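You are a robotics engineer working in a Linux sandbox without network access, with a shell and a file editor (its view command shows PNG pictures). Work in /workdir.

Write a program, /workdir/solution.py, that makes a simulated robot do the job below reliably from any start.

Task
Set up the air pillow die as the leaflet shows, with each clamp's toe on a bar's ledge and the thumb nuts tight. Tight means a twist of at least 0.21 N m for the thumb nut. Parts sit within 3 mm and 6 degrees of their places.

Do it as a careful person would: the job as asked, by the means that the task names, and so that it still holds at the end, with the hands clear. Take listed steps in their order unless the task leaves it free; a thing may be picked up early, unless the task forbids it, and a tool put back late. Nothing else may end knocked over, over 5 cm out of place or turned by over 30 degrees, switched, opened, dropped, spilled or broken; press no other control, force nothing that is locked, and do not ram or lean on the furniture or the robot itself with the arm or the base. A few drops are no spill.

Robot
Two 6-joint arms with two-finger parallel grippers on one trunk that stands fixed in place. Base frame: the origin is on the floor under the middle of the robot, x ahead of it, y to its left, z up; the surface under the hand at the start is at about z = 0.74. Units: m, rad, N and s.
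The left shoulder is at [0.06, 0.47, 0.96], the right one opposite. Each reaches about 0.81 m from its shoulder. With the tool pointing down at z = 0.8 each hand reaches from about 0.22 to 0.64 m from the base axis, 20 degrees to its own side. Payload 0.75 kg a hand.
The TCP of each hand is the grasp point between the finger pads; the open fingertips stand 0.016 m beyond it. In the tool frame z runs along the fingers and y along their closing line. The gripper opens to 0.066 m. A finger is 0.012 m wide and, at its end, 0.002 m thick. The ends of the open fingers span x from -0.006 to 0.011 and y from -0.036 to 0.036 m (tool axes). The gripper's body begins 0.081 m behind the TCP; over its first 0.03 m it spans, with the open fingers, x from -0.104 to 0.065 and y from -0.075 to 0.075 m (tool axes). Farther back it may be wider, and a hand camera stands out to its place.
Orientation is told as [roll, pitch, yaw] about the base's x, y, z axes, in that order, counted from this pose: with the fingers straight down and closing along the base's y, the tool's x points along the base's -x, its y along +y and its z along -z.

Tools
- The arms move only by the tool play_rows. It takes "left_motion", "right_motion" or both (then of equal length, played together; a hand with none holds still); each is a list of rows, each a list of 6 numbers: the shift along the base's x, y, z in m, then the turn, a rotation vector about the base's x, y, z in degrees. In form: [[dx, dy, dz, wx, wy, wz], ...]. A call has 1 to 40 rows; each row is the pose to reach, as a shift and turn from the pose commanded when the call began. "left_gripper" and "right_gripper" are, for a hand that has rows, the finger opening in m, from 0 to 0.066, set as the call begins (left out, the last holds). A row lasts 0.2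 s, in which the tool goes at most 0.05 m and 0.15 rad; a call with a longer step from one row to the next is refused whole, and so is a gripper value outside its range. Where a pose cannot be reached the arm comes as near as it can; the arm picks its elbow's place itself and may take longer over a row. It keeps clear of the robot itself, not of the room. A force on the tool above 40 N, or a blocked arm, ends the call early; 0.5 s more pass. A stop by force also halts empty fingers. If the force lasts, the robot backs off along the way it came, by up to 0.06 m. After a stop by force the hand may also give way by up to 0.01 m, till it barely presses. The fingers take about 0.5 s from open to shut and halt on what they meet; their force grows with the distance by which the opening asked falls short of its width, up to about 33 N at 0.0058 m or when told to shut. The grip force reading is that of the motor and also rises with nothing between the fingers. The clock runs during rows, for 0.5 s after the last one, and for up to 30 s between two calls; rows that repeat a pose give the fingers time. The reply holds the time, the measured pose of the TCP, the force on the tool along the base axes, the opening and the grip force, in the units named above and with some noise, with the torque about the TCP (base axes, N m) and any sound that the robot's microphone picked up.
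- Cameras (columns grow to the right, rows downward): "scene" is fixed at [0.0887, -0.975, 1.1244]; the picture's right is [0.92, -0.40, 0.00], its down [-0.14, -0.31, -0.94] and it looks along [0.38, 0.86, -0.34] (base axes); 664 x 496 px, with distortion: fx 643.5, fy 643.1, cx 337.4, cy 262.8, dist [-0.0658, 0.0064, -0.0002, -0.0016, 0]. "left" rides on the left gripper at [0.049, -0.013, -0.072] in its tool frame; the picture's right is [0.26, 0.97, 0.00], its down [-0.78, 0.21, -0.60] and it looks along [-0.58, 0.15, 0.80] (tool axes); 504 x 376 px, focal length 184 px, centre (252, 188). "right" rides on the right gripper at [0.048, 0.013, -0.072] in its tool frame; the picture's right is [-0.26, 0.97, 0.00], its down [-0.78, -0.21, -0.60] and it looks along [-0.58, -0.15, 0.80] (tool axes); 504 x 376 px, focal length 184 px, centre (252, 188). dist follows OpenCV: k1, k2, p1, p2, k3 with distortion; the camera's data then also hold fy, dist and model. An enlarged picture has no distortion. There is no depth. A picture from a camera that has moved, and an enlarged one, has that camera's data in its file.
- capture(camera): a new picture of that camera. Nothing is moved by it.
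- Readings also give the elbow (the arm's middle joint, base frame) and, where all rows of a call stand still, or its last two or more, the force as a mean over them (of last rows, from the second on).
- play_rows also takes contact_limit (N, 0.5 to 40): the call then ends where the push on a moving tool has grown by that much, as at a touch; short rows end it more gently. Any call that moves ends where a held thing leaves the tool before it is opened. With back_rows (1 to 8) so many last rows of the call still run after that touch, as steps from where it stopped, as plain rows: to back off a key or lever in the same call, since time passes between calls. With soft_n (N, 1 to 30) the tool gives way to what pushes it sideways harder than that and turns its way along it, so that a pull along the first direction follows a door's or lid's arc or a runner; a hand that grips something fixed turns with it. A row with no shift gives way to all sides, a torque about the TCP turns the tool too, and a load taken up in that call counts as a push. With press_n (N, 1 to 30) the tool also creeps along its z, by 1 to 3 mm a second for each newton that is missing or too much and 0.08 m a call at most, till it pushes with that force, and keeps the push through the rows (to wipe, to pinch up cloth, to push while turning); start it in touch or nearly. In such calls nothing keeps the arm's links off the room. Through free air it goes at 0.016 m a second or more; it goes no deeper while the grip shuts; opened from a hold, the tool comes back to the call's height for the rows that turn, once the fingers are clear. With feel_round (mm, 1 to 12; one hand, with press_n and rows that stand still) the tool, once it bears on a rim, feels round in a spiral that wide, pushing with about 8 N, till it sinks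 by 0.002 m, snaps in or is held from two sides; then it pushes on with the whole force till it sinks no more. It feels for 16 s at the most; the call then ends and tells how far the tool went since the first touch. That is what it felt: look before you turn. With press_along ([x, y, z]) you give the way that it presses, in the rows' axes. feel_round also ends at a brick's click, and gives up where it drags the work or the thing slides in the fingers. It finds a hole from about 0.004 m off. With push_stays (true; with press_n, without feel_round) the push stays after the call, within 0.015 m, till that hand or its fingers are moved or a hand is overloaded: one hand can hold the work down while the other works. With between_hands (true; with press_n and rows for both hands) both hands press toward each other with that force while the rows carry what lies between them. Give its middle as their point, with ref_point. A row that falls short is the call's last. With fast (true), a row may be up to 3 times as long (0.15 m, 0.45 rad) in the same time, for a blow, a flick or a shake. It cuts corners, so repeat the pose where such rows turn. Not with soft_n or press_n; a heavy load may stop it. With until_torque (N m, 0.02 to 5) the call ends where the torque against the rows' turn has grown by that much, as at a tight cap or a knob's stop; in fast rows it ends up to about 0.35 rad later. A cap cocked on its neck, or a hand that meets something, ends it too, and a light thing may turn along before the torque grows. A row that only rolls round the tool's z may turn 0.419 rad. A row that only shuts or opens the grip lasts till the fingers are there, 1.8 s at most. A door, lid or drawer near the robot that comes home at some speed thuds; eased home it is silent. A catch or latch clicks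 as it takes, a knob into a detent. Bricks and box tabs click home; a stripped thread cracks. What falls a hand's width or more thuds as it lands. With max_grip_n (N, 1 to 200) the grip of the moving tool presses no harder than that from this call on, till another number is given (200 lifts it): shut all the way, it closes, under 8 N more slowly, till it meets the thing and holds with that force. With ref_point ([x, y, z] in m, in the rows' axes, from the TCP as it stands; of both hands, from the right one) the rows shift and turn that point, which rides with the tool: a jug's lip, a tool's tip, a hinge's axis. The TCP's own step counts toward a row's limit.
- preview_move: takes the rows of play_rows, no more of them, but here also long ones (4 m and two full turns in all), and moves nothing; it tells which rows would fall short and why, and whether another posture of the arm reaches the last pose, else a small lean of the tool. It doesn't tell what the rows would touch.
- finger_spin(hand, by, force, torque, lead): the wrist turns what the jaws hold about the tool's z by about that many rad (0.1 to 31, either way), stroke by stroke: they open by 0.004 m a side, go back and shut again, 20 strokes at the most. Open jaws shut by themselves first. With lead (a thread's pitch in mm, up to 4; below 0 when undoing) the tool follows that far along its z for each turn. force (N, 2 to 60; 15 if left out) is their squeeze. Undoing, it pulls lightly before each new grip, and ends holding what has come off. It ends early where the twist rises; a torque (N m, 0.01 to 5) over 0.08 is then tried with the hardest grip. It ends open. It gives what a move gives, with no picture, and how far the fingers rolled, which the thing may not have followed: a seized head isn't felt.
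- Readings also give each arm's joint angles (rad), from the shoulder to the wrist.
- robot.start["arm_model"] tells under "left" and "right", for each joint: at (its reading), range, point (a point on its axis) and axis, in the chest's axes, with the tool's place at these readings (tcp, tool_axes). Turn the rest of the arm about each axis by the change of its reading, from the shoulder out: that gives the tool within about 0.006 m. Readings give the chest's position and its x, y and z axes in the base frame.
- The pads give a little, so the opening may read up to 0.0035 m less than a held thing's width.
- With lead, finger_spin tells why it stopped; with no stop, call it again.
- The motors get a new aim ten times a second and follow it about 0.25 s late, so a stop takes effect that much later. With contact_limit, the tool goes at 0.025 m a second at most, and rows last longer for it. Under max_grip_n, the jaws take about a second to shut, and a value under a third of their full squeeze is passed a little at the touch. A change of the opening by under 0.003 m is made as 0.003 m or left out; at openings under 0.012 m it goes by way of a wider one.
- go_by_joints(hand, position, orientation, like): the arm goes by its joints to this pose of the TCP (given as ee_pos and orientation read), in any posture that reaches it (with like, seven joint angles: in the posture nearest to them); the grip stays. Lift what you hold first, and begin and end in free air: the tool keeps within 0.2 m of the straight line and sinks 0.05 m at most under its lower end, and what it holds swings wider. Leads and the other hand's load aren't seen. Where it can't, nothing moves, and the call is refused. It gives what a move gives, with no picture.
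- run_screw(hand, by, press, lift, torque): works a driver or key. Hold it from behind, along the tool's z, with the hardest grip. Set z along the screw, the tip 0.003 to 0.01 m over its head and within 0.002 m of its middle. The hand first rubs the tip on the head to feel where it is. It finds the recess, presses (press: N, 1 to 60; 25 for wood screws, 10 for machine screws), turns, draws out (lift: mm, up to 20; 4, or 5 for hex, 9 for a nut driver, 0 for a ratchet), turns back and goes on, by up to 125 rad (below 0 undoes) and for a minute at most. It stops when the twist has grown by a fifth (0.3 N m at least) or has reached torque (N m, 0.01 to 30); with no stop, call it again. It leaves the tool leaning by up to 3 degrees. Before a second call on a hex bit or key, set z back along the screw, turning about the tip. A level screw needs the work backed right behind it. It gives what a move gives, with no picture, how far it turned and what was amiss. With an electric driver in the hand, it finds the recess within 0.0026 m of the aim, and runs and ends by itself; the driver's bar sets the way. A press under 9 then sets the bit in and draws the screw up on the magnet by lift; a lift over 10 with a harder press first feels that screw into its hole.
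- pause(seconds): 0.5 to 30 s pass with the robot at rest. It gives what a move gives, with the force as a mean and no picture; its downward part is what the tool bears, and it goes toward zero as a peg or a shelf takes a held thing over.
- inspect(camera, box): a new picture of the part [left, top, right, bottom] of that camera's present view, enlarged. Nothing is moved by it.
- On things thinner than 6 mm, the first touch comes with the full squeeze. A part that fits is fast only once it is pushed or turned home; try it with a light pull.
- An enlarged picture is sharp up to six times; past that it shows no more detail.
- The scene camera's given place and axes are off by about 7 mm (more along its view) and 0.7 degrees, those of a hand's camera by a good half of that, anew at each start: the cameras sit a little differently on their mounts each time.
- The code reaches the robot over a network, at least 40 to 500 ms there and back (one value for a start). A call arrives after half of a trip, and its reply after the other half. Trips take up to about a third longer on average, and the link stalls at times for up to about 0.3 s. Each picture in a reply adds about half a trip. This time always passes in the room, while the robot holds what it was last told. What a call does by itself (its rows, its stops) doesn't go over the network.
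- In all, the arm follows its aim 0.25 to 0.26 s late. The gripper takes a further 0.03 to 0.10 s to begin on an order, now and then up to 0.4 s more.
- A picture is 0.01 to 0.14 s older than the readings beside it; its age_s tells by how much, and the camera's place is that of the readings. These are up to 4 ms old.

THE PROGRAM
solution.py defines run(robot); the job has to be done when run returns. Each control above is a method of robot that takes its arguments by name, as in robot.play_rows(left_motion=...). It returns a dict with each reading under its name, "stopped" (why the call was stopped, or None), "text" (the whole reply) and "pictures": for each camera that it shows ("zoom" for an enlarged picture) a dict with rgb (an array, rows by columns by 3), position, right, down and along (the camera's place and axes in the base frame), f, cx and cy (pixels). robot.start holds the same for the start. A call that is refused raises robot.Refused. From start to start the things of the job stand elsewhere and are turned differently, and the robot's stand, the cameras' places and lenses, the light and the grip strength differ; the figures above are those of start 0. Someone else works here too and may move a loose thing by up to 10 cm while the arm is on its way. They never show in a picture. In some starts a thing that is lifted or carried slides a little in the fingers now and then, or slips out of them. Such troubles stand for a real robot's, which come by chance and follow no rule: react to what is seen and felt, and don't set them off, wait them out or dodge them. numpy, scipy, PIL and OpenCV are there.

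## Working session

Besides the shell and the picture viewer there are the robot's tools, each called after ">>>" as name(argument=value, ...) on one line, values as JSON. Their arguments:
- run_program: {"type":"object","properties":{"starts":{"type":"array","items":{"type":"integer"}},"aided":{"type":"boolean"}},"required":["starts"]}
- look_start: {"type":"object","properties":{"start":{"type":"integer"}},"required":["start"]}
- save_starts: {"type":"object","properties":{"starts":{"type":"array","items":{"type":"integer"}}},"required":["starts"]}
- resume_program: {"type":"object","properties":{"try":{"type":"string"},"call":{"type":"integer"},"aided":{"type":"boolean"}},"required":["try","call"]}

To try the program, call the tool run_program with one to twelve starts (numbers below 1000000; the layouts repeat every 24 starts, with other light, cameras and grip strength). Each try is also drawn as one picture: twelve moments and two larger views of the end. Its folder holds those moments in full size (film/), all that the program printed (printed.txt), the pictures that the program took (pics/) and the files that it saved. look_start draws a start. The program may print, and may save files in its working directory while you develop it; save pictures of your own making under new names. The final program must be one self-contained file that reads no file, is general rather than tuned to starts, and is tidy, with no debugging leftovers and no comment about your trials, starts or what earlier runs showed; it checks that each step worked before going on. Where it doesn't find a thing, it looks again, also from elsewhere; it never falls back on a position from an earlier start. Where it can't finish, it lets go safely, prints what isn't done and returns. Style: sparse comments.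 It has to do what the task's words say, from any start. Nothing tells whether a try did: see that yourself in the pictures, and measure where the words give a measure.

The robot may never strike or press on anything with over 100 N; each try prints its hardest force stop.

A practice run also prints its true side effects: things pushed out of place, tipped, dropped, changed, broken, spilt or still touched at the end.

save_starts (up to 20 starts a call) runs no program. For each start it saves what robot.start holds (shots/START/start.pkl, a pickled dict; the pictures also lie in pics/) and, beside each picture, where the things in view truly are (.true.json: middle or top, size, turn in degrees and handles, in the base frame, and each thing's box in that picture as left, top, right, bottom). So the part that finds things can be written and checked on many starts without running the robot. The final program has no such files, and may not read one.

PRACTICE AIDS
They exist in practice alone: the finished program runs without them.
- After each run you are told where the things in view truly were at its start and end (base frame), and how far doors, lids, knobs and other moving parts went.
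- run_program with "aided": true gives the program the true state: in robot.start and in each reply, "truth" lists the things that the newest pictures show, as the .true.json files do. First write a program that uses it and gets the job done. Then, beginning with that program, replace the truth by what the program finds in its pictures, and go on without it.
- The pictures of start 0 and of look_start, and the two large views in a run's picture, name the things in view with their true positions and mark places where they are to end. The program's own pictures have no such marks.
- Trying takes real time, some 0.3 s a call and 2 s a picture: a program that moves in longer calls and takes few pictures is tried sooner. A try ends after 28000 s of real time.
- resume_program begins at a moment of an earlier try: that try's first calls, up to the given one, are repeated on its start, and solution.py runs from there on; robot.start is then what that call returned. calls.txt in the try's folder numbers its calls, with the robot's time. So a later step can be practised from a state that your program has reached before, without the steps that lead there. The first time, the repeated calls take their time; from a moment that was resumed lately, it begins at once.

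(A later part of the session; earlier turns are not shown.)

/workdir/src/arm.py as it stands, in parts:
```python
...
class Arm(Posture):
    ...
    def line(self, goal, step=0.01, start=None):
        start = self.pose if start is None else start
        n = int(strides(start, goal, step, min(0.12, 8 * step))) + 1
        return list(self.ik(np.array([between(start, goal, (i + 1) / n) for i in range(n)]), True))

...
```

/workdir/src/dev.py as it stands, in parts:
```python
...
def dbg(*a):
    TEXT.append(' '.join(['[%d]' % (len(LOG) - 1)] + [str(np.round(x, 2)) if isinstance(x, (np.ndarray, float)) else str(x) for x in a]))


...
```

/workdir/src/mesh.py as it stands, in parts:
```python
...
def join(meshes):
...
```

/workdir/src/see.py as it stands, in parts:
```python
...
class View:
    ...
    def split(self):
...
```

```bash
cd /workdir; cat src/vis.py src/mesh.py src/dev.py src/e10.py src/state.py; cat tmp/lib.py tmp/snap.py tmp/zs.py tmp/study.py tmp/fake.py
```

```text
class Picture:
    """An image with its lens; `told` is the camera pose that came with it."""

    def __init__(self, shot):
        rgb = np.ascontiguousarray(shot["rgb"])
        self.f, self.c = shot["f"], np.array([shot["cx"], shot["cy"]]) - 0.5
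        if "dist" in shot:
            k = np.array([[self.f, 0, self.c[0]], [0, shot["fy"], self.c[1]], [0, 0, 1]])
            rgb = cv2.undistort(rgb, k, np.array(shot["dist"]), None, k * [[1, 1, 1], [1, self.f / k[1, 1], 1], [1, 1, 1]])
        self.rgb = rgb
        self.size = np.array(rgb.shape[1::-1])
        self.told = pose(np.array([shot["right"], shot["down"], shot["along"]]).T, shot["position"])
        self.tone = cv2.GaussianBlur(rgb.astype(np.float32), (0, 0), 0.6)
        self.hidden = np.zeros(rgb.shape[:2], np.uint8)

    def project(self, pts):
        return pts[..., :2] / np.maximum(pts[..., 2:], 1e-4) * self.f + self.c

    def rays(self, uv):
        uv = (np.asarray(uv, float) - self.c) / self.f
        return np.concatenate([uv, np.ones(uv.shape[:-1] + (1,))], -1)

    def hide_fingers(self, tool, opening):
        for side in (1, -1):
            corners = apply(tool, finger_corners(opening, side))
            corners[..., 2] = np.maximum(corners[..., 2], 0.004)
            uv = np.round(self.project(corners)).astype(np.int32)
            for a, b in zip(uv, uv[1:]):
                cv2.fillConvexPoly(self.hidden, cv2.convexHull(np.vstack([a, b])), 1)
        grow = int(2 + self.f / 200)
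        self.hidden = cv2.dilate(self.hidden, np.ones((2 * grow + 1,) * 2))

    def shows(self, uv, margin=2):
        ok = ((uv >= margin) & (uv <= self.size - 1 - margin)).all(-1)
        ij = np.clip(np.round(uv), 0, self.size - 1).astype(int)
        return ok & (self.hidden[ij[..., 1], ij[..., 0]] == 0)


def sample(image, uv):
    flat = uv.reshape(-1, 2).astype(np.float32)
    pad = np.zeros((-len(flat) % 512, 2), np.float32)
    out = cv2.remap(image, np.vstack([flat, pad]).reshape(-1, 512, 2), None, cv2.INTER_LINEAR,
                    borderMode=cv2.BORDER_REPLICATE)
    return out.reshape((-1,) + image.shape[2:])[:len(flat)].reshape(uv.shape[:-1] + image.shape[2:])


def covered(pts, mesh, t, slack=0.0004):
    """Which camera-frame points lie behind the mesh at pose t."""
    out = np.zeros(len(pts), bool)
    centre = apply(t, mesh.centre)
    dist = np.linalg.norm(pts, axis=1)
    near = np.linalg.norm(np.cross(pts, centre), axis=1) < mesh.radius * dist
    if near.any():
        a, b, c = apply(t, mesh.verts)[mesh.tris].transpose(1, 0, 2)
        rows = np.stack([np.cross(b, c), np.cross(c, a), np.cross(a, b)])
        det = (a * rows[0]).sum(1)
        front = det < -1e-13
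        lam = (rows[:, front] / det[front, None]).astype(np.float32) @ pts[near].T.astype(np.float32)
        out[near] = ((lam.min(0) > -1e-5) & (lam.sum(0) > 1 + slack / dist[near])).any(0)
    return out


class Outline:
    """Points along the visible edges of a mesh, in its own frame; poses are in the camera's frame."""

    def __init__(self, pic, mesh, t, others=(), gap=6.0, clip=True):
        eye = inv(t)[:3, 3]
        front = (((eye - mesh.anchors) * mesh.normals).sum(1) > 0)[mesh.sides]
        weight = np.where(front[:, 0] != front[:, 1], np.maximum(mesh.weight, 0.8) * (mesh.weight >= 0),
                          np.maximum(mesh.weight, 0) * front[:, 0])
        ids = np.flatnonzero(weight)
        ends = apply(t, mesh.verts[mesh.edges[ids]])
        ends[..., 2] = np.maximum(ends[..., 2], 0.03)
        uv = pic.project(ends)
        marks = np.r_[0, np.cumsum(np.minimum(np.linalg.norm(uv[:, 1] - uv[:, 0], axis=1), 1500))]
        at = np.arange(gap / 2, marks[-1], gap)
        k = np.searchsorted(marks, at) - 1
        self.edge, self.frac = ids[k], ((at - marks[k]) / (marks[k + 1] - marks[k]))[:, None]
        a, b = mesh.verts[mesh.edges[self.edge]].transpose(1, 0, 2)
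        self.pts = a + (b - a) * self.frac
        self.along = (b - a) / np.linalg.norm(b - a, axis=1, keepdims=True)
        self.weight = weight[self.edge]
        cam = apply(t, self.pts)
        keep = cam[:, 2] > 0.02
        if clip:
            keep &= pic.shows(pic.project(cam))
        for other, where in [(mesh, t), *others]:
            keep[keep] = ~covered(cam[keep], other, where)
        self.keep(keep)

    def keep(self, mask):
        for name in ("edge", "frac", "pts", "along", "weight"):
            setattr(self, name, getattr(self, name)[mask])

    def image(self, pic, t):
        uv = pic.project(apply(t, self.pts))
        d = pic.project(apply(t, self.pts + 1e-4 * self.along)) - uv
        d /= np.linalg.norm(d, axis=1, keepdims=True) + 1e-12
        return uv, np.stack([-d[:, 1], d[:, 0]], 1)


def edge_peaks(pic, uv, normal, reach, count=4):
    """Offsets and strengths (0 to 1) of the clearest image edges along each normal."""
    steps = np.arange(-math.ceil(reach) - 2, math.ceil(reach) + 3, dtype=float)
    line = uv[:, None] + steps[:, None] * normal[:, None]
    side = np.stack([normal[:, 1], -normal[:, 0]], 1)[:, None] * 1.5
    strip = [sample(pic.tone, line + k * side) for k in (-1, 0, 1)]
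    mean = sum(strip) / 3
    slope = np.linalg.norm(mean[:, 2:] - mean[:, :-2], axis=2) / 2
    skew = np.linalg.norm(strip[2] - strip[0], axis=2)[:, 2:-2] / 3
    left, mid, right = slope[:, :-2], slope[:, 1:-1], slope[:, 2:]
    power = np.maximum(mid - 1.5 * skew, 0) ** 2
    power = power / (power + (2.0 + 0.028 * mean[:, 2:-2].mean(2)) ** 2) * ((mid >= left) & (mid > right)) * pic.shows(line[:, 2:-2], 0)
    offset = steps[2:-2] + 0.5 * (left - right) / np.minimum(left - 2 * mid + right, -1e-6)
    best = np.argsort(-power, axis=1)[:, :count]
    return np.take_along_axis(offset, best, 1).clip(-99, 99), np.take_along_axis(power, best, 1)


def assign(miss, offset, power, sigma):
    """Soft choice among each point's candidate edges: residual, weight and support."""
    r = miss[:, None] - offset
    like = power * np.exp(-0.5 * (r / sigma) ** 2)
    total = like.sum(1)
    return (like * r).sum(1) / (total + 1e-9), total / (total + 0.15), like.max(1)


class Fit:
    def __init__(self, t, score=0.0, count=0, info=None):
        self.t, self.score, self.count, self.info = t, score, count, info


def fit_edges(pics, mesh, t, spread, others=(), reach=(8, 4, 2), prior=None, pivot=None, gap=6.0):
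    """Refine a pose in the camera's frame on pictures taken from one place."""
    pivot = mesh.centre if pivot is None else pivot
    prior = t if prior is None else prior
    stiff = inv(spread) if np.ndim(spread) == 2 else np.diag(np.asarray(spread, float) ** -2)
    result = Fit(t)
    for r in reach:
        sets = []
        for pic in pics:
            o = Outline(pic, mesh, t, others, gap)
            if len(o.pts):
                uv, normal = o.image(pic, t)
                sets.append((pic, o, uv, normal, *edge_peaks(pic, uv, normal, r)))
        count = sum(len(s[1].pts) for s in sets)
        if count < 8:
            return Fit(t)
        for sigma in np.maximum(np.array([0.5, 0.5, 0.4, 0.3, 0.25]) * r, 0.7):
            info, grad, support = np.zeros((6, 6)), np.zeros(6), 0.0
            for pic, o, uv, normal, offset, power in sets:
                cam = apply(t, o.pts)
                res, w, like = assign(((pic.project(cam) - uv) * normal).sum(1), offset, power, sigma)
                z = cam[:, 2:]
                g = np.c_[normal, -(normal * cam[:, :2]).sum(1, keepdims=True) / z] * pic.f / z @ t[:3, :3]
                jac = np.c_[g, np.cross(o.pts - pivot, g)]
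                w = w * o.weight / (2.5 * sigma ** 2)
                info += jac.T @ (jac * w[:, None])
                grad += jac.T @ (w * res)
                support += (like * o.weight).sum()
            t = nudge(t, -np.linalg.solve(info + stiff, grad + stiff @ apart(t, prior, pivot)), pivot)
        result = Fit(t, support / sum(s[1].weight.sum() for s in sets), count, info)
    return result


def slide_search(pic, mesh, t, reach, others=(), count=3, gap=5.0):
    """Best sideways shifts, by up to `reach` pixels, of the outline over the picture's edges."""
    o = Outline(pic, mesh, t, others, gap, clip=False)
    uv, normal = o.image(pic, t)
    keep = ((uv > -reach) & (uv < pic.size + reach)).all(1)
    if keep.sum() < 8:
        return []
    pick = np.flatnonzero(keep)[::keep.sum() // 250 + 1]
    uv, normal, weight = np.round(uv[pick] / 2).astype(int), normal[pick], o.weight[pick]
    n = int(reach / 2) + 1
    maps, seen = (np.pad(a, [(0, 0)] * (a.ndim - 2) + [(2 * n + 1,) * 2] * 2) for a in edge_maps(pic))
    bins = np.round(np.arctan2(normal[:, 1], normal[:, 0]) / PI * len(maps)).astype(int) % len(maps)
    total, room = np.zeros((2, 2 * n + 1, 2 * n + 1), np.float32)
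    for (u, v), b, w in zip(uv + n + 1, bins, weight):
        total += w * maps[b, v:v + 2 * n + 1, u:u + 2 * n + 1]
        room += w * seen[v:v + 2 * n + 1, u:u + 2 * n + 1]
    score = total / (room + 0.15 * weight.sum())
    peaks = np.argwhere(score >= cv2.dilate(score, np.ones((5, 5))))
    peaks = peaks[np.argsort(-score[tuple(peaks.T)])[:count]]
    centre = apply(t, o.pts[pick]).mean(0)
    out = []
    for v, u in peaks:
        ray = pic.rays(pic.project(centre) + 2 * np.array([u - n, v - n]))
        out.append((float(score[v, u]), shift(*(ray * centre[2] - centre)) @ t))
    return out


def edge_maps(pic, bins=12):
    """Half-size maps of edge strength for each direction, and of what the picture shows."""
    if not hasattr(pic, "maps"):
        gx, gy = (cv2.Sobel(np.sqrt(pic.tone + 6) * 16, cv2.CV_32F, *d, scale=0.125) for d in ((1, 0), (0, 1)))
        xx, yy, xy = (cv2.GaussianBlur((a * b).sum(2), (0, 0), 0.8) for a, b in ((gx, gx), (gy, gy), (gx, gy)))
        power = np.hypot(xx - yy, 2 * xy)
        heading = np.arctan2(2 * xy, xx - yy)
        seen = (pic.hidden == 0).astype(np.float32)
        power = seen * power / (power + 15 + 0.5 * cv2.GaussianBlur(power, (0, 0), 2.5))
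        maps = [cv2.dilate(power * np.exp(4 * (np.cos(heading - 2 * PI * b / bins) - 1)), np.ones((2, 2)))
                for b in range(bins)]
        pic.maps = np.array([m[::2, ::2] for m in maps]), seen[::2, ::2]
    return pic.maps


class Mesh:
    """Flat faces with their edges; a smooth edge shows only where it is an outline."""

    def __init__(self, verts, faces, sharp):
        self.verts, self.faces, self.sharp = np.asarray(verts, float), faces, sharp
        self.tris = np.array([(f[0], f[i], f[i + 1]) for f in faces for i in range(1, len(f) - 1)])
        v = self.verts
        normals = np.array([np.cross(v[list(f)], np.roll(v[list(f)], -1, 0)).sum(0) for f in faces])
        self.normals = normals / (np.linalg.norm(normals, axis=1, keepdims=True) + 1e-18)
        self.anchors = v[[f[0] for f in faces]]
        sides = {}
        for k, f in enumerate(faces):
            for a, b in zip(f, f[1:] + f[:1]):
                sides.setdefault((min(a, b), max(a, b)), []).append(k)
        self.edges = np.array(list(sides))
        self.sides = np.array([(s[0], s[-1]) for s in sides.values()])
        self.weight = np.array([sharp.get(e, 0.0) for e in sides])
        self.centre = (v.min(0) + v.max(0)) / 2
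        self.radius = np.linalg.norm(v - self.centre, axis=1).max()

    def moved(self, t):
        return Mesh(apply(t, self.verts), self.faces, self.sharp)


def join(meshes):
    verts, faces, sharp, n = [], [], {}, 0
    for m in meshes:
        verts.append(m.verts)
        faces += [tuple(i + n for i in f) for f in m.faces]
        sharp.update({(a + n, b + n): w for (a, b), w in m.sharp.items()})
        n += len(m.verts)
    return Mesh(np.vstack(verts), faces, sharp)


def sweep(profile, path, loop, solid=True):
    """Sweep (offset, height, crease weight) along (x, y, heading of the offset), anticlockwise."""
    n, m = len(profile), len(path)
    verts = [(x + r * math.cos(a), y + r * math.sin(a), z) for x, y, a in path for r, z, _ in profile]
    faces, sharp = [], {}
    for j in range(m if loop else m - 1):
        a, b = j * n, (j + 1) % m * n
        for i in range(n):
            k = (i + 1) % n
            if solid or k:
                faces.append((a + i, b + i, b + k, a + k))
            sharp[min(a, b) + i, max(a, b) + i] = profile[i][2]
    if not loop:
        faces += [tuple(range(n)), tuple((m - 1) * n + (n - i) % n for i in range(n))]
        for a in (0, (m - 1) * n):
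            for i in range(n):
                sharp[a + min(i, (i + 1) % n), a + max(i, (i + 1) % n)] = 1.0
    return Mesh(np.array(verts) / 1000, faces, sharp)


def lathe(profile, x=0.0, y=0.0, n=32, solid=True):
    grow = 1 + PI ** 2 / (3 * n * n)
    return sweep([(r * grow, z, w) for r, z, w in profile],
                 [(x, y, 2 * PI * i / n) for i in range(n)], True, solid)


def block(x0, x1, y0, y1, z0, z1):
    return sweep([(x0, z0, 1), (x1, z0, 1), (x1, z1, 1), (x0, z1, 1)], [(0, y0, 0), (0, y1, 0)], False)


import pickle as _pk, time as _time, traceback as _tb
LOG = []


class Logged:
    def __init__(self, robot):
        self._r, self.Refused = robot, robot.Refused
        self.start = robot.start
        LOG.append(('start', {}, self._slim(robot.start, True)))

    def _slim(self, r, keep=False):
        r = dict(r)
        if r.get('pictures') and not keep:
            r['pictures'] = {k: {**p, 'rgb': cv2.imencode('.png', p['rgb'], [16, 1])[1]} for k, p in r['pictures'].items()}
        return r

    def __getattr__(self, name):
        def call(**k):
            try:
                r = getattr(self._r, name)(**k)
            except self.Refused as e:
                LOG.append((name, k, str(e)))
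                raise
            LOG.append((name, k, self._slim(r)))
            return r
        return call


NOTES = []


TEXT = []


def dbg(*a):
    TEXT.append(' '.join(['[%d]' % (len(LOG) - 1)] + [str(np.round(x, 2)) if isinstance(x, (np.ndarray, float)) else str(x) for x in a]))


def keep(tag, **k):
    NOTES.append(dict(tag=tag, call=len(LOG) - 1, **{n: dict(vars(v)) if isinstance(v, Fit) else v for n, v in k.items()}))


_run = run


def run(robot):
    np.set_printoptions(precision=2, suppress=True, linewidth=200)
    t0 = _time.time()
    try:
        _run(Logged(robot))
    except Exception:
        print(_tb.format_exc()[-900:]); dbg(_tb.format_exc())
    finally:
        print('calls', len(LOG), 'real', round(_time.time() - t0), 'cpu', round(_time.process_time()))
        if type(robot).__name__ != 'Replay':
            open('dbg.txt', 'w').write('\n'.join(TEXT) + '\n')
            _pk.dump(LOG, open('log.pkl', 'wb'))
            _pk.dump(NOTES, open('notes.pkl', 'wb'))


def state(arm):
    r = arm.reply; h = arm.hand
    w, e, wr, tool = arm.chain.links(arm.q); f = np.array(r[h + '_force']); T = np.array(r[h + '_wrist_torque'])
    ts = [l[:3, 1] @ (np.cross(tool[:3, 3] - l[:3, 3], f) + T) for l in (w, e)]
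    return np.r_[arm.q * 1000, ts, arm.pose[:3, 3] * 1000, r['time_s']]


def run(robot):
< truncated lines 341-372 >
...+I}!NG2rvx2*V!&1HjW3_7MrlG8+S+jtpjkU9jLXF+a(c4yg6s^%(<6w>X8h#`2wo$*BjiSFo4HckjX6EP9mP&%3E_>aFrM37-{VffCW`2sg;Ps$$C)|#$&;{>u)XLB7Rn`SX?P3hf;;gKFq|s3DzXCoLbjkIX+p7)DTdNC}Sj<Q$4yv^F`CC4y)r;s_ki*}9sV)eoK1^%v)3r`s_+LVvy2Jl#eO=(`o~|3(ZQWlRTKjbTdwBeG!4aK!*`N`s^iqGn5q^JdME~L6uLX6qXglx82RFCXCF808JMjM-V~Z`2uW4<VE=f103(C%C&iVc<>94PXt@1AlwO&9`V(oEs!H0Q)+arf=)&*ZD@|~<X_uunH+dj3!h3P6=b;)-RS1zo${I13-iHKJI_9`{T)JYljCGaqR`A+`jyVT#(#xG{KqPo`wnbdy@)&)t>c$vECqc#YFUvsr~0J92oNk3`?);^v7k;EEz!?KqUUSp@j#r}u)GIcXaoB!qHHKoqRHRem#_7MDc^Jk`NTP^7O|NVlp8p8*tsQmR+fA#w}_b+tSZ1YLqN0<CCxoY9Q7lt+NvnDP0Y^h-Fqw<?!r3`FqQhTxzU9RN7_}X5reLDX$v;PdkCioBF^R3Vg#&%z8Zpi=Vx3=~ldHCz={<_@%SglUoKmWK+owc=3d&lLLH9ghrwZYHT_TqoOBl@$tU;M+8XrQr4FV}x)JUK2|Uopv0jIBAkcjsY`r+}dyW>#qJF9Q+rw+@=9P(L!n_KJAzhV<NR!~S!FgYQ!c2YW<=?Q;+Pp_d&`nzmYd`~_Q#eP>m&_ZP<nAaKrW?Fj!e5O?IkRHI|j)CRX}-*SbE|Mg=~BWgEfFa5#4O1Ag^{e1_up)}tGM+Y|b`!fDdH?V#1zrMuwN$p#i$<pQY4*_07|IYua=f8L_W@swbPp<W6@_uyhk;ScF0C{&`J&O}@z$|&H_!_AUV3u1o?P*E^__Lk2f8Q}LK-(vimhPKZ2&8UaSQ|Y&lH9cU+R_`FqCxMZL%g`th2ZwJ?5hF8UXvvWGc2S{^6U3r?9IO&a>klgGs;_S_p?o@ZEq4gtMz}c#lXP8z`(%3z`(%3z`(%3z`(%3z`(%3z`(%3z`(%3z`(%3z`(%3z`(%3z`(%3z`(%3z`(%3z`(%3z`(%3z`(%3z`(%3z`(%3z`(%3z`(%3z`(%3z`(%3z`(%3z`(%3z`(%3z`(%3z`(%3z`(%3z`(%3z`(%3z`(%3z`(%3z`(%3z`(%3z`(%3z`(%3z`(%3z`(%3z`(%3z`(%3z`(%3z`(%3z`(%3z`(%3z`(%3z`(%3z`(%3z`(%3z`(%3z`(%3z`(%3z`(%3z`(%3z`(%3z`(%3z`(%3z`(%3z`(%3z`*ePw5kR7AsCvKRuJ3=VQ4N|{R7;mVQ3Co)dBa37z9k+ku!5|8id!=|1oo+I-`j4AJ$@ZTDVTr@~HpZo6mpYyM--}#?HNory}?r82AWg?hTq%Q?AAE3j{P`frHyOQ3v<@8VYXTL>=7oYbdyV6LoOUuc6@fP1M0XzlMU_H&F-o{2B^w-$WhU^J^%$eG_$X&#$52_D$5mJ->#6+c!}M_xu_PZr?;6+yiVNxNQ@8a1XG7;I>WV!9BnRg4;Hc2loIQ2yWX%9^3<LAh>N4d2kP~f#9}H<iS0_27=o*kq7qx8whUOL>}A&Y#_L86M1kCuz}#VP4vM%!G?j`HPHw61RDl!*IEF$N7x{6o7MurJ;DZo+q9Md?in@&+@7@raL=$I;P$LVfP07y0Jmi=1Kd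;meQ-P0IE1AKyfbVFxE*T@LevDt2{sJehBX|aY69E*8VYX18j7%WfoFOR2e)4hL-@MDF}ucq+pmTolx;No<QfNVyM7;GZKIh7*GO=?^}7gfAI&+n#)I3f-$a=EXvV2E9^7XA7Q)>~bB(M?z-`uVAoPti&%~Mr++NiiQRt)@=G9c-wyK_pMkfNFR?~sos(K+Ztq68jO$lzN>VXKgBFITKEx4WfC8E`fz~<D{;5O=4h*&Rz8dH;l+o=CW^m-A@l$svgKK&OW*^3~CBmi*R^uH0&UYdSH0s*&8{|nLWrKu+*7;wAv?}&0QO*<b!f!n2jL&RHY()kDq+$Q}CqTWhVjz?hNHmMFRpp~YZj^M!U5kkvorKyG^KyX|14_ZnqO*0ySg4?3M(Q-Nwfx+W;=r3AMCt}Rp>rKn)grW)h5iGb3qG&mt&@@Fu0tL50wX~d0{-37lNpRryr^y_`-3Ce%wIwK8j6Jv;L20ta1Vf842X7<)LKF5T09uSQI2-v_nzXwnr^Wb!uaW;n6F1njv=mct_3<Axb&E|(OYsC#AOA^{H`#==6hpA|@hb$-XH(Hq+`!PsuMtS6O+!oZqS^bX7XoUw31}fkG;<sEMNsWFo)%(5v$pXY2(IHs(n36F#x{NnLH67zT8IP9*2eE5*tQ!^3u(WZ+GqfR?!1AtjNY52i-sZa-Wx{C=)4)aXfVytegkM3Z411MM$jw<{5CD4X#sc9IGV|W-=k%8EYL0*O|#kX8?=aS1=mEA(2P#hn-<ZlpqgkZn$?W@(IVPw$|eK>He>!bEuym~YC>?}wddbx5luBg6M_Y|L3L>f{WQ&N1PX48>d+E8X~Ovk4BQ@}w1g&_ctipLw?`<Ve*RhnF{dU6w@C=1d-A^!*r=Km+%6%A=BfXIK*!Z|;I`?Xh}wDo1;LN3Nx*H>KM|p${x6zoZjA=FPyawPPWhiS<LDX(ZlnH=u%GYOH23rx4sNIZjxe9Ce&Cp31Ho<8-w@Vw)gMeVYzVlm`WwP|s^0<I6dM3;ul^t5JJIigbB@0YZm<3yAv@0RgL#s_32wLkLYU6dAaGCeH^FUJivjl_e-qqxwHR;@@^``QS4#o+9Df(wezg#AkMZ}x?O4kI_Y@ldZp&H(xQEyPa9h?Qz&*r<fZMZ{0PYz!1l*pr0C116Vc>R6^uayBhJo8P(FgYg8whUOL>}A&Y$&*W6LoOUuc6@fO~k=HzJ`O_Inf69^coIs=R_Oa(`y8{trKZ*53e!c_D+<+J-fz$+dB~k_vji2ZudkN+>>h@xZM+7a8It0;I>a>!9BP}g4;fk1^3_@3vT~J72I=cG`I~EO>j@G@!)n)G{HT!CIGjEA_?xHH37IS6iILottr6mp(uiTW=#QZ4@D8&GiwrXn<#qVo>&us+eVQC_rRJ6+%}3FxCho$;Pz3}z&)>~0=JK%2JU$^8MuuUF>sHo$-r%-Xn}iLO$cr)MGD-*YD#c>DN5j;Ra1i7OHl&%teO<uW{MEFN7ba@HdBPaJ*uV!x0@mZ?m;y%xa|}fa1W}f!R@E0fO}3&4sJt51l(h4a&Q|eBH$iV(}UYl(E#_9njYMaiUhcaBnWVODhlA9ks!eBsVIPZMgjr1sUiUG5eWp`riuW#M<f_<yDI$Po{(U`?W)j&dq9E$x39tu?)eA`+`bAsxaT7<a2qS+;2w{_z-_FMgL^!J1Glrn4esd(5Zu-ZGq`6XNN{^A%;27lK*4RU5QBR(0tL6ZLJaQF2o~J#3NN@PBUo^|E4<*IjDW#yudsr9E`kQPzrqUcxd<HG1`8>;$0BfW8!V*Y9*f|??XYlydn$qlx5L5-?x{2bxGfe+a1W(9!0oXRf_o&*0&bIq5Zoha9&o!XeBho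)GlAP?p#%3onhD%C3mv!z(p=#7S=himkLCim&q4<7aWo&eofa-|Poo*ZZM9H=dl=0KZmWd~+{0*2aC<FG;GRXZg4=8%0{1AI72IYE54b1M%;2_LXuv&)W(K$2LIdtWG&i{Y78Y>Nq1nN0xR8K*49yO1!-WLgV`zSGJ1!L99s&+<doB#%o&gSUdoB#%o&gqcn=S<49swS3yN(~+6Tky**Rg|p0Jy;IJ8p3Mj|<$s;|90?*uZT(W^mh&58TdU1-JPa!EHTOaGQ@4+}`5^xA$1VZ9YbDTaOjo=Hmmm^O(VHKQ?e1j~m?n;{vzuxWVl|E^zyf9oz%J18&!a0Nf+M0&dfV0Nf+M0&dfV0o*gd0dCKQ0^CDresDW39N?Zp^Ml)QAp!RonjPGR3k$gC(A?nmTWG*Nh~@>i+rk6xNi;9G-4-HnkD^(@ZMHChdlt<JZm)$2+_Pv#a9b^0;GRbFf!k>z1NS(Z4ctZx8Mw#MT;TRu=)gUYW&*d(!Uyh&G!M947CvxKq*=givM_>sCd~nEkA)K4Lum$ZTP&2|9*W?>?XZx7dn^J6x52^+?zspW-2MtJxCbLxaJwtK;GT?N!R@XPgL^cB1h=<B4esFx5Zu-ZHMoZ(KyX_t+~A&$z`$*+u!DO(f&#a%LJ#f%2?*S_3O%?7Bp7hJDgxjhkwCz0swjYaMuGshr=kGv83_Q~mWl?y>*_)OQPdaux%gSQTG(cYi;3BEw&`jhw$0B*c8A|=KShI9268q3(#LBu*J)4pDAu}<VBi&2m6~ZW=z1@3ozb25K;^^-6*036AlWxFyUd*n?#7NBwqpA$u*ux1(oyFvNPH17&-ic-;N6WeoTT~{oKRJgjTHX@++V%-Jb$qj+fSvn{FwBgz*(jEqpR#!aOSjA?!EpGf&Pib67D}U!M5xVeHEq`gBKFMR*N0Q*}b$TS%&vW2fd@p=jtv^0FEW6`^e8L1d^u@S(qHE1h2eD9V~m60}OP63<q3q#eNkyFG}X+Pe3(k?bFuW(q;K-Yd_l_HP^~V!qVE#&e^X{+cWOAG7#Th+xaBN;bLO5@ATW2KP!gpU-Rpoe%WMYP;tTxi@hY&-}*aF?C>_Tj=m?dOmX3!j5@k*x_h@!-Sj$oRdp??b#(ih)%_h)>gXT%%e<?j8}ffotfO;kj}!U2j;^dx%gZ|YsoJ*u<Ll`13u`-ztD{%GsWl?Hj-EWL_8)k4^fgCo39q9&*8X-Uw2q!8Thp$)UmabcJ6{K=F3lfUXdOL<+P9A0hW`(|I{IM#fTQc^I+PD}^lOxFb@WM;&vo<!YA$tj3u=ya^b%_Bb@VONJ*lHh@^hY6N1sLA!#es=>fYAT)2Vx2M;}h*;xC=wrbbkqyg(hz3)IoPKpo8s)X}^^9nA~W(Y!z%%?s4gyg(hz3)IoPKpo8s)X}^^9nA~W(Y!z%%?s4gyg(hz3)IoPKpo8s)X}^^9nA~W(Y!z%%?s4gyg(hz3)IoPKpo8s)X}^^9nA~W(Y!z%%?s4gyg(hziz45bh&p+JI+_=#qj`Zknir^}d4W2b7pS9ofjXKOsH1s-I+_=#qj`Zknir^}d4W2b7pS9ofjXKOsH1s-I+_=#qj`Zknir^}d4W2b7pS9ofjXKOsH1s-I+_=#qj`Zknir^}d4W2b7pS9ofjXKOsH1s-I+~YH{CQuklNYF?d4W2b7pS9ofjXKOsH1s-I+_=#qj`Zknir^}d4W2b7pS9ofjXKOsH1s-I+_=#qj`Zknir^}d4W2b7pS9ofjXKOsH1s-I+_=#qj`Zknir^}d4W2b7pS9ofjXKOsH1s-I+_=#qj`Zknir^}c?sjs?^K<<Kpo8s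)X}^^9nA~W(Y!z%%?s4gyg(hz3)IoPKpo8s)X}^^9nA~W(Y!z%%?s4gyg(hz3)IoPKpo8s)X}^^9nA~W(Y!z%%?s4gyg(hz3)IoPKpo8s)X}^^9nA~W(Y!z%%?s4gyg(hz3)IoPKpoA?-r7~&Jpq~*sH1s-I+_=#qj`Zknir^}d4W2b7pS9ofjXKOsH1s-I+_=#qj`Zknir^}d4W2b7pS9ofjXKOsH1s-I+_=#qj`Zknir^}d4W2b7pS9ofjXKOsH1s-I+_=#qj`Zknir^}d4W2b7pS9ofjXKOsH1r~!}m9+PF|pn<^}3#UZ9TV1?p&CppNDR>S$h|j^+jGXkMU><^}3#UZ9TV1?p&CppNDR>S$h|j^+jGXkMU><^}3#UZ9TV1?p&CppNDR>S$h|j^+jGXkMU><^}3#UZ9TV1?p&CppNDR>S$h|j^+jGXkMU>=A|RwuiJI<0(CSmP)G9ubu=$fNAm)8G%rv`^8$4=FHlGG0(CSmP)G9ubu=$fNAm)8G%rv`^8$4=FHlGG0(CSmP)G9ubu=$fNAm)8G%rv`^8$4=FHlGG0(CSmP)G9ubu=$fNAm)8G%rv`^8$4=FHlGG0(CSm7x?{i>*NLMXkMU><^}3#UZ9TV1?p&CppNDR>S$h|j^+jGXkMU><^}3#UZ9TV1?p&CppNDR>S$h|j^+jGXkMU><^}3#UZ9TV1?p&CppNDR>S$h|j^+jGXkMU><^}3#UZ9TV1?p&CppNDR>S$h|j^+jGXkH%i`*~O=FHlGG0(CSmP)G9ubu=$fNAm)8G%rv`^8$4=FHlGG0(CSmP)G9ubu=$fNAm)8G%rv`^8$4=FHlGG0(CSmP)G9ubu=$fNAm)8G%rv`^8$4=FHlGG0(CSmP)G9ubu=$fNAm)8G%rv`^8$4=FHlGGlEq*4ah<$C9nA~W(Y!z%%?s4gyg(hz3)IoPKpo8s)X}^^9nA~W(Y!z%%?s4gyg(hz3)IoPKpo8s)X}^^9nA~W(Y!z%%?s4gyg(hz3)IoPKpo8s)X}^^9nA~W(Y!z%%?s4gyg(hz3)IoPKpo8s)X}^^9nA~%iLCfKd4W2b7pS9ofjXKOsH1s-I+_=#qj`Zknir^}d4W2b7pS9ofjXKOsH1s-I+_=#qj`Zknir^}d4W2b7pS9ofjXKOsH1s-I+_=#qj`Zknir^}d4W2b7pS9ofjXKOsH1s-I+_=#qj`Zknir^}d4W2bmwo)NPpFd@sH1s-I+_=#qj`Zknir^}d4W2b7pS9ofjXKOsH1s-I+_=#qj`Zknir^}d4W2b7pS9ofjXKOsH1s-I+_=#qj`Zknir^}d4W2b7pS9ofjXKOsH1s-I+_=#qj`Zknir^}d4W2b7pS9ofjXKOsH1tQ{jjD_TUUE$Yis*|{cvW@zsdQuwovo)+DVDxwjadB#0(7$^=lKr|HVM8W)-hVcmMathkxgT#lNhr$H$a^UDD`}I@jmJ(!c&t^}l`c`k(*$kBWc&r1q~0{`vXtf2rXA8}+eW<^KbK2!xv')))).load()
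    return w
import pickle,cv2,sys,time,json,glob
sys.path.insert(0,'/workdir/tmp')
def keep(*a,**k): pass
def dbg(*a): print(*a)
for f in open('/workdir/src/ORDER').read().split(): exec(compile(open('/workdir/src/'+f+'.py').read(),f,'exec'))
from sheet import sheet
np.set_printoptions(precision=2,suppress=True,linewidth=200)
def draw(pic,items,scale=1,label=None,gamma=.75):
    im=cv2.resize((255*(pic.rgb[:,:,::-1]/255)**gamma).astype('u1'),None,fx=scale,fy=scale,interpolation=cv2.INTER_CUBIC)
    for k,(mesh,t) in enumerate(items):
        o=Outline(pic,mesh,t,[x for j,x in enumerate(items) if j!=k],gap=3/scale)
        if len(o.pts):
            for u,v in (o.image(pic,t)[0]+.5)*scale-.5:
                im[int(round(v)),int(round(u))]=[(0,0,255),(255,255,0),(255,0,255),(0,255,0)][k%4]
    if label is not None: cv2.putText(im,str(label),(5,20),0,.6,(0,255,255),2)
    return im
def load(run):
    d='/workdir/runs/'+run
    return pickle.load(open(d+'/log.pkl','rb')),pickle.load(open(d+'/notes.pkl','rb'))
def shot(L,call):
    p=dict(list(L[call][2]['pictures'].values())[0]); 
    if p['rgb'].ndim<3: p['rgb']=cv2.imdecode(p['rgb'],1)
    return p
"""snap.py RUN CALL -> src/state.py : the program's state just after that call."""
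import sys,io,pickle,zlib,base64,contextlib
sys.path.insert(0,'/workdir/tmp')
from fake import *
run,call=sys.argv[1],int(sys.argv[2])
made=[]
def hook(m):
    init=m.Workplace.__init__
    def wrapped(self,*a,**k): made.append(self); init(self,*a,**k)
    m.Workplace.__init__=wrapped
    if hasattr(m,'restore'):
        r0=m.restore
        def r1(robot): made.append(r0(robot)); return made[-1]
        m.restore=r1
with contextlib.redirect_stdout(io.StringIO()): m=replay(run,upto=call,hook=hook)
sys.modules['sol']=m
w=made[0]
for a in w.arms:
    if hasattr(a,'frame'):
        for k in('rgb','tone','maps'): a.frame.__dict__.pop(k,None)
class P(pickle.Pickler):
    def persistent_id(self,o):
        if type(o).__name__=='Logged': return 'robot'
        if type(o).__name__=='Mesh':
            return next(k for k,v in m.MESH.items() if v is o)
b=io.BytesIO(); P(b).dump(w)
open('/workdir/src/state.py','w').write('''

def restore(robot):
    import pickle, zlib, base64, io
    class U(pickle.Unpickler):
        def persistent_load(self, i): return robot if i == 'robot' else MESH[i]
        def find_class(self, mod, name): return globals()[name] if mod == 'sol' else super().find_class(mod, name)
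    w = U(io.BytesIO(zlib.decompress(base64.b85decode(%r)))).load()
    return w
''' % base64.b85encode(zlib.compress(b.getvalue())).decode())
print('state at',call,[(p.kind,p.seat is not None) for p in w.bench.parts], w.active and w.active.hand)
exec(open('/workdir/tmp/lib.py').read())
L,N=load(sys.argv[1]); cs=[int(c) for c in sys.argv[2:]] or [i for i,c in enumerate(L) if c[0]=='inspect']
ims=[]
for c in cs:
    items=[(MESH[n['kind']],n['t']) for n in N if n['call']==c and n['tag'] in('fit','inhand','placed')][-1:]
    ims.append(draw(Picture(shot(L,c)),items,1,c))
sheet(ims,'tmp/a.png',cols=4 if len(ims)<13 else 6,w=504 if len(ims)<13 else 336)
exec(open('/workdir/tmp/lib.py').read())
import os
class R: pass
NAME={'corner electrode':('corner',45,-.0003),'long bar electrode':('long',90,.003),'short bar electrode':('short',90,.003),'toe clamp':('clamp',90,-.01),'valve ring electrode':('ring',0,0),'spot electrode':('spot',0,0),'thumb nut':('nut',0,0)}
PL=[(.47,-.05),(.42,.1),(.52,0),(.52,-.05),(.42,-.1),(.52,.05),(.52,.1),(.47,-.05),(.47,.05),(.57,.05),(.47,0),(.42,.1),(.52,-.05),(.52,0),(.47,-.1),(.47,0),(.47,.05),(.57,-.05),(.42,-.1),(.42,.05),(.52,0),(.47,-.05),(.52,-.05),(.42,-.1)]
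def on_ray(base,leaf): return leaf[0,3],leaf[1,3],TABLE
def world(S):
    r=R(); r.start=pickle.load(open(f'/workdir/shots/{S}/start.pkl','rb'))
    f=f'/workdir/tmp/bench{S}.pkl'
    if not os.path.exists(f):
        w=Workplace(r); pickle.dump((w.bench.base,w.bench.leaflet),open(f,'wb'))
    base,leaf=pickle.load(open(f,'rb'))
    X,Y=PL[S]
    bench=Bench(shift(-X,-Y,TABLE-.74)); bench.leaflet=shift(*on_ray(base,leaf))@rz(heading(leaf))
    arms=[Arm(r,h,bench.base) for h in('left','right')]
    for t in json.load(open(f'/workdir/shots/{S}/pics/000_scene.true.json'))['things']:
        k,a,o=NAME[t['name']]
        bench.parts.append(Part(k,shift(t['centre'][0]-X,t['centre'][1]-Y,TABLE)@rz(math.radians(t['yaw']+a))@shift(-o)))
    rng=np.random.default_rng(S)
    while sum(p.kind=='nut' for p in bench.parts)<4:
        p=Part('nut',shift(rng.uniform(-.18,.2),rng.uniform(-.48,-.2),TABLE))
        if clearance(bench.boxes()[1:],p.pose,part_points(p),.05)>.04 and norm((p.centre-arms[1].shoulder)[:2])<.7: bench.parts.append(p)
    return bench,arms,X,Y
if __name__=='__main__':
  for S in map(int,sys.argv[1:]):
    bench,arms,X,Y=world(S); relays=0; out=[]; t0=time.time()
    for kind in COUNT:
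        for i,seat in enumerate(SEATS[kind]):
            txt=f'{kind}{i}'; worst=0
            for n in range(4):
                loose=[p for p in bench.parts if p.kind==kind and p.seat is None]
                m=choose(bench,arms,loose,seat)
                if m is None:
                    txt+=' NONE'; worst=99; p=min(loose,key=lambda p:min(pick_costs(bench,a,p)[0].min() for a in arms))
                    txt+=' pick %.1f'%min(pick_costs(bench,a,p)[0].min() for a in arms)+str(p.centre*1000)
                    p.pose=p.seat=seat; break
                worst=max(worst,m.cost)
                txt+=' %s%s(%.0f,%.0f|%.1f)'%('' if m.seated else '~',m.arm.hand[0],math.degrees(m.grasp.tilt),m.grasp.along*1000,m.cost)
                tw=math.degrees(wrap(heading(m.source)-heading(m.part.pose)))
                if kind not in ROUND and abs(tw)>1: txt+=' TW%.0f'%tw
                m.part.pose=m.target
                if m.seated:
                    d=apart(m.target,seat)
                    if kind not in ROUND and norm(d)>1e-6: txt+=' rel z%.0f r%s'%(d[2]*1000,np.round(np.degrees(d[3:])))
                    if kind=='nut':
                        o=[(c[k]+TURNING[k].cost,a.hand[0],math.degrees(TURNING[k].tilt),math.degrees(sp[k])) for a in arms for c,b,sp in [sweeps(a,bench.boxes(m.part),seat,tools_of(TURNING))] for k in range(len(c))]
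                        txt+=' turn %.1f %s t%.0f sw%.0f'%min(o); worst=max(worst,min(o)[0])
                    m.part.pose=m.part.seat=seat; break
            if worst>3.2 or 'TW' in txt or 'rel' in txt: out.append(txt)
            relays+=txt.count('~')
    print(S,(round(X,2),round(Y,2)),'%.0fs'%(time.time()-t0),'relays',relays,'; '.join(out),flush=True)
"""Replay a run's log against the current solution.py (as long as calls agree)."""
import sys,pickle,cv2,numpy as np,importlib.util
class Stop(BaseException): pass
class Replay:
    class Refused(Exception): pass
    def __init__(self,run,upto=10**9,strict=False):
        self.L=pickle.load(open(f'/workdir/runs/{run}/log.pkl','rb')); self.start=self.L[0][2]; self.i=0; self.upto=upto; self.strict=strict
    def __getattr__(self,name):
        def call(**k):
            self.i+=1
            if self.i>=len(self.L) or self.i>self.upto: raise Stop('end')
            n,kk,r=self.L[self.i]
            if n!=name: raise Stop(f'diverged at {self.i}: {name} vs {n}')
            if isinstance(r,str): raise self.Refused(r)
            r=dict(r)
            if r.get('pictures'): r['pictures']={c:{**p,'rgb':cv2.imdecode(p['rgb'],1)} for c,p in r['pictures'].items()}
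            return r
        return call
def replay(run,path=None,upto=10**9,hook=None):
    spec=importlib.util.spec_from_file_location('sol',path or f'/workdir/runs/{run}/solution.py'); m=importlib.util.module_from_spec(spec); spec.loader.exec_module(m)
    if hook: hook(m)
    try: m.run(Replay(run,upto))
    except Stop as e:
        print('stopped:',e); tb=e.__traceback__; fr=[]
        while tb: fr.append(tb.tb_frame); tb=tb.tb_next
        m.FRAMES={f.f_code.co_name:f.f_locals for f in fr}
    return m
if __name__=='__main__': replay(sys.argv[1],sys.argv[2] if len(sys.argv)>2 else None)
```

View /workdir/start0/pics/000_scene.png

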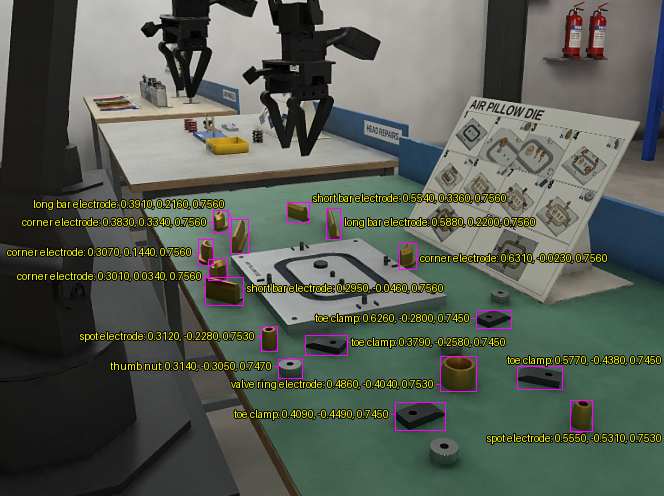

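```bash
cd /workdir; ls runs/020_start8; grep -n "TURN\|UPSET\|height\|END" runs/020_start8/dbg.txt | cut -c1-150 | head -70
```

```text
calls.txt
dbg.txt
film
film.png
log.pkl
notes.pkl
pics
printed.txt
solution.py
319:[592]  TURN left 2.25 31.0 21.18 6.0 88.0
320:[595]   height 0.64 193 4.96 [-0.19 -0.13  4.91 -0.75  4.5  -0.03]
328:[611]   height 0.77 197 4.3 [-0.18 -0.11  4.48  0.33  3.88  0.01]
335:[626]   height 0.77 194 3.87 [-0.14 -0.11  3.91 -0.03  3.85  0.01]
342:[638]   height 0.78 197 3.3 [-0.19 -0.09  3.21 -0.18  3.38  0.01]
349:[654]   height 0.74 195 2.6 [-0.45 -0.02  2.11 -0.59  2.3   0.01]
356:[669]   height 0.73 197 1.5 [-0.27 -0.25  1.88 -1.1   4.89  0.03]
363:[683]   height 0.7 197 1.27 [-0.34 -0.27  1.35 -1.83  5.18  0.06]
370:[699]   height 0.74 196 0.74 [-0.48 -0.22  0.91 -1.28  5.53  0.05]
392:[727]   height 0.72 194 0.3 [-0.39 -0.2  -0.03 -1.6   5.53  0.05]
429:[771]   height 0.81 198 0.0 [-0.13 -0.18 -0.15  0.97  3.5   0.01]
463:[814]   height 0.72 191 0.0 [-0.09  0.27  0.11  4.59  3.78 -0.  ]
507:[870]   height 0.73 198 0.0 [-0.47 -0.12 -0.18 -1.03  6.45  0.04]
544:[916]   height 0.7 198 0.0 [-0.48 -0.1  -0.08 -1.49  5.95  0.04]
578:[957]   height 0.74 202 0.0 [-0.39 -0.12  0.07  3.81  3.77 -0.04]
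626:[1024]   height 0.72 198 0.0 [-0.17 -0.04  0.06 -1.3   4.75  0.05]
663:[1071]   height 0.77 195 0.0 [-0.2  -0.12 -0.18 -1.28  3.22  0.02]
698:[1113] UPSET stopped in row 3 (left hand): the held thing left the tool; the commanded pose is now the measured one
699:[1116]  TURN left 2.25 31.0 21.18 6.0 88.0
700:[1119]   height 0.08 196 4.96 [-0.13 -0.35  6.35 -3.14 -0.68 -0.  ]
703:[1125] UPSET stopped in row 7 (left hand): the held thing left the tool; the commanded pose is now the measured one
704:[1128]  TURN left 2.25 31.0 21.18 6.0 88.0
705:[1131]   height 0.09 192 4.96 [-0.27 -0.16  6.41 -2.48  2.45  0.  ]
713:[1147]   height 0.13 198 4.35 [-0.19 -0.2   4.36 -6.36 24.27  0.01]
720:[1164]   height 0.15 200 3.74 [  0.19  -0.17   4.13  -5.2  -17.6   -0.  ]
727:[1178]   height 0.13 186 3.12 [-0.39 -0.01  4.48  5.01  3.71  0.01]
729:[1180] UPSET stopped in row 7 (left hand): the held thing left the tool; the commanded pose is now the measured one
730:[1183]  TURN left 2.25 31.0 21.18 6.0 88.0
731:[1186]   height 0.1 193 4.96 [-0.29 -0.15  6.52 -2.54  2.45  0.  ]
734:[1189] UPSET stopped in row 7 (left hand): the held thing left the tool; the commanded pose is now the measured one
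735:[1192]  TURN left 2.25 31.0 21.18 6.0 88.0
736:[1195]   height 0.08 197 4.96 [-0.18 -0.16  6.32 -0.16  3.25  0.  ]
739:[1201] UPSET stopped in row 7 (left hand): the held thing left the tool; the commanded pose is now the measured one
740:[1204]  TURN left 2.25 31.0 21.18 6.0 88.0
741:[1207]   height 0.09 191 4.96 [-0.33 -0.17  6.02 -1.98  1.81  0.  ]
749:[1225]   height 0.12 198 4.35 [-0.17  0.14  4.96 -0.96 11.   -0.  ]
756:[1240]   height 0.13 183 3.74 [-0.26 -0.1   4.55  2.44  2.92 -0.  ]
758:[1242] UPSET stopped in row 7 (left hand): the held thing left the tool; the commanded pose is now the measured one
759:[1245]  TURN left 2.25 31.0 21.18 6.0 88.0
760:[1248]   height 0.08 190 4.96 [-0.19 -0.07  5.9   1.09  1.85  0.  ]
766:[1262] UPSET stopped in row 7 (left hand): the held thing left the tool; the commanded pose is now the measured one
767:[1265]  TURN left 2.25 31.0 21.18 6.0 88.0
768:[1268]   height 0.09 194 4.96 [-0.04 -0.27  6.36 -2.89  3.7  -0.  ]
771:[1276]   height 0.67 185 4.96 [ 0.34 -0.38  0.29 -4.64  4.41  0.04]
772:[1276]  TURN left 2.25 31.0 21.18 6.0 88.0
773:[1279]   height 0.68 188 0.29 [-0.   -0.21 -0.19 -2.86  7.07  0.02]
815:[1335]   height 0.82 197 0.0 [-0.04 -0.25 -0.13 -1.01  4.6   0.01]
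852:[1381]   height 0.72 200 0.0 [-0.02  0.02 -0.26  0.19  4.91  0.03]
893:[1430]   height 0.76 195 0.0 [-0.13 -0.07  0.01 -0.76  4.5   0.03]
933:[1482]   height 0.67 187 0.0 [ 0.07 -0.    0.41  5.64  3.16 -0.05]
957:[1531]  TURN left 0.72 0.0 19.2 22.0 242.0
958:[1535]   height 0.76 201 4.38 [-0.39  0.18  4.07  0.93 -2.31  0.03]
963:[1547]   height 0.8 199 3.23 [-0.25 -0.05  3.7  -0.96  1.81  0.02]
967:[1556]   height 0.79 201 2.86 [-0.42 -0.18  2.61 -2.37  2.43  0.03]
971:[1563]   height 0.8 198 1.77 [-0.16 -0.09  1.77 -2.45  1.61  0.02]
975:[1570]   height 0.79 204 0.93 [-0.11  0.05  1.02 -2.29  1.51  0.02]
1001:[1599]   height 0.81 196 0.18 [-0.47 -0.06  0.17 -2.18  2.29  0.03]
1044:[1646]   height 0.73 203 0.0 [-0.51 -0.08 -0.02 -1.46  2.18 -0.  ]
1047:[1652]   height 0.77 191 0.0 [-0.04  0.17 -0.06 -2.17 -0.21  0.  ]
1062:[1681]  TURN left 0.78 0.0 19.2 216.0 238.0
1063:[1685]   height 0.69 197 4.97 [-0.07  0.22  5.08  8.34 -2.57 -0.01]
1068:[1695]   height 0.77 203 4.25 [-0.31 -0.05  4.08 11.29  0.56 -0.03]
1072:[1704]   height 0.78 203 3.25 [-0.07 -0.07  3.42 10.81  0.48  0.02]
1076:[1711]   height 0.77 197 2.6 [-0.28  0.    2.3  10.01  1.61 -0.  ]
1080:[1719]   height 0.76 203 1.47 [-0.17  0.    1.7  10.83 -0.38  0.  ]
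1084:[1725]   height 0.81 192 0.87 [ 0.11 -0.44  0.89  8.85 -0.48 -0.02]
1116:[1759]   height 0.76 202 0.06 [-0.38  0.19 -0.08 10.2   0.46 -0.01]
1152:[1802]   height 0.66 194 0.0 [-0.24  0.17  0.11 -8.66 -1.84  0.01]
1165:[1827]  TURN right 0.77 0.0 19.2 230.0 248.0
1166:[1830]   height 0.67 198 4.74 [-0.61  0.81  5.26  9.2  -6.28 -0.01]
```

```bash
cd /workdir; cat > tmp/nutplot.py <<'E'
import sys,re,numpy as np,cv2
rows=[]
def plot(run):
    segs=[];cur=None
    for l in open(f'/workdir/runs/{run}/dbg.txt'):
        w=l.replace('[',' ').replace(']',' ').split()
        if len(w)<2: continue
        if w[1]=='TURN': cur=[' '.join(w[2:]),[]]; segs.append(cur)
        elif w[1]=='grip' and cur: cur[1].append((0,0,float(w[3]),float(w[2]),1))
        elif w[1]=='step' and cur: cur[1].append((float(w[2]),float(w[3]),float(w[4]),float(w[5]),0))
    ims=[]
    for name,d in segs:
        d=np.array(d)
        if not len(d): continue
        im=np.full((200,1500,3),255,'u1'); x=np.arange(len(d))*min(14,1480/len(d))+10
        for v,c in((0,(0,0,0)),(.21,(0,180,0)),(.33,(200,200,200))): cv2.line(im,(0,int(150-v*200)),(1500,int(150-v*200)),c,1)
        for k in range(len(d)):
            if d[k,4]: cv2.line(im,(int(x[k]),0),(int(x[k]),200),(220,220,220),1)
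            cv2.circle(im,(int(x[k]),int(150-d[k,2]*200)),2,(0,0,255),-1)
            cv2.circle(im,(int(x[k]),int(199-(d[k,3]-25.8)*30)),2,(255,0,0),-1)
            if not d[k,4]: cv2.circle(im,(int(x[k]),int(60-d[k,1]*10)),1,(0,0,0),-1)
        cv2.putText(im,run+' '+name,(5,14),0,.5,(0,0,0),1); ims.append(im)
    return ims
cv2.imwrite('/workdir/tmp/a.png',np.vstack([i for r in sys.argv[1:] for i in plot(r)]))
E
python tmp/nutplot.py 020_start8 020_start1
```

```text
(no output)
```

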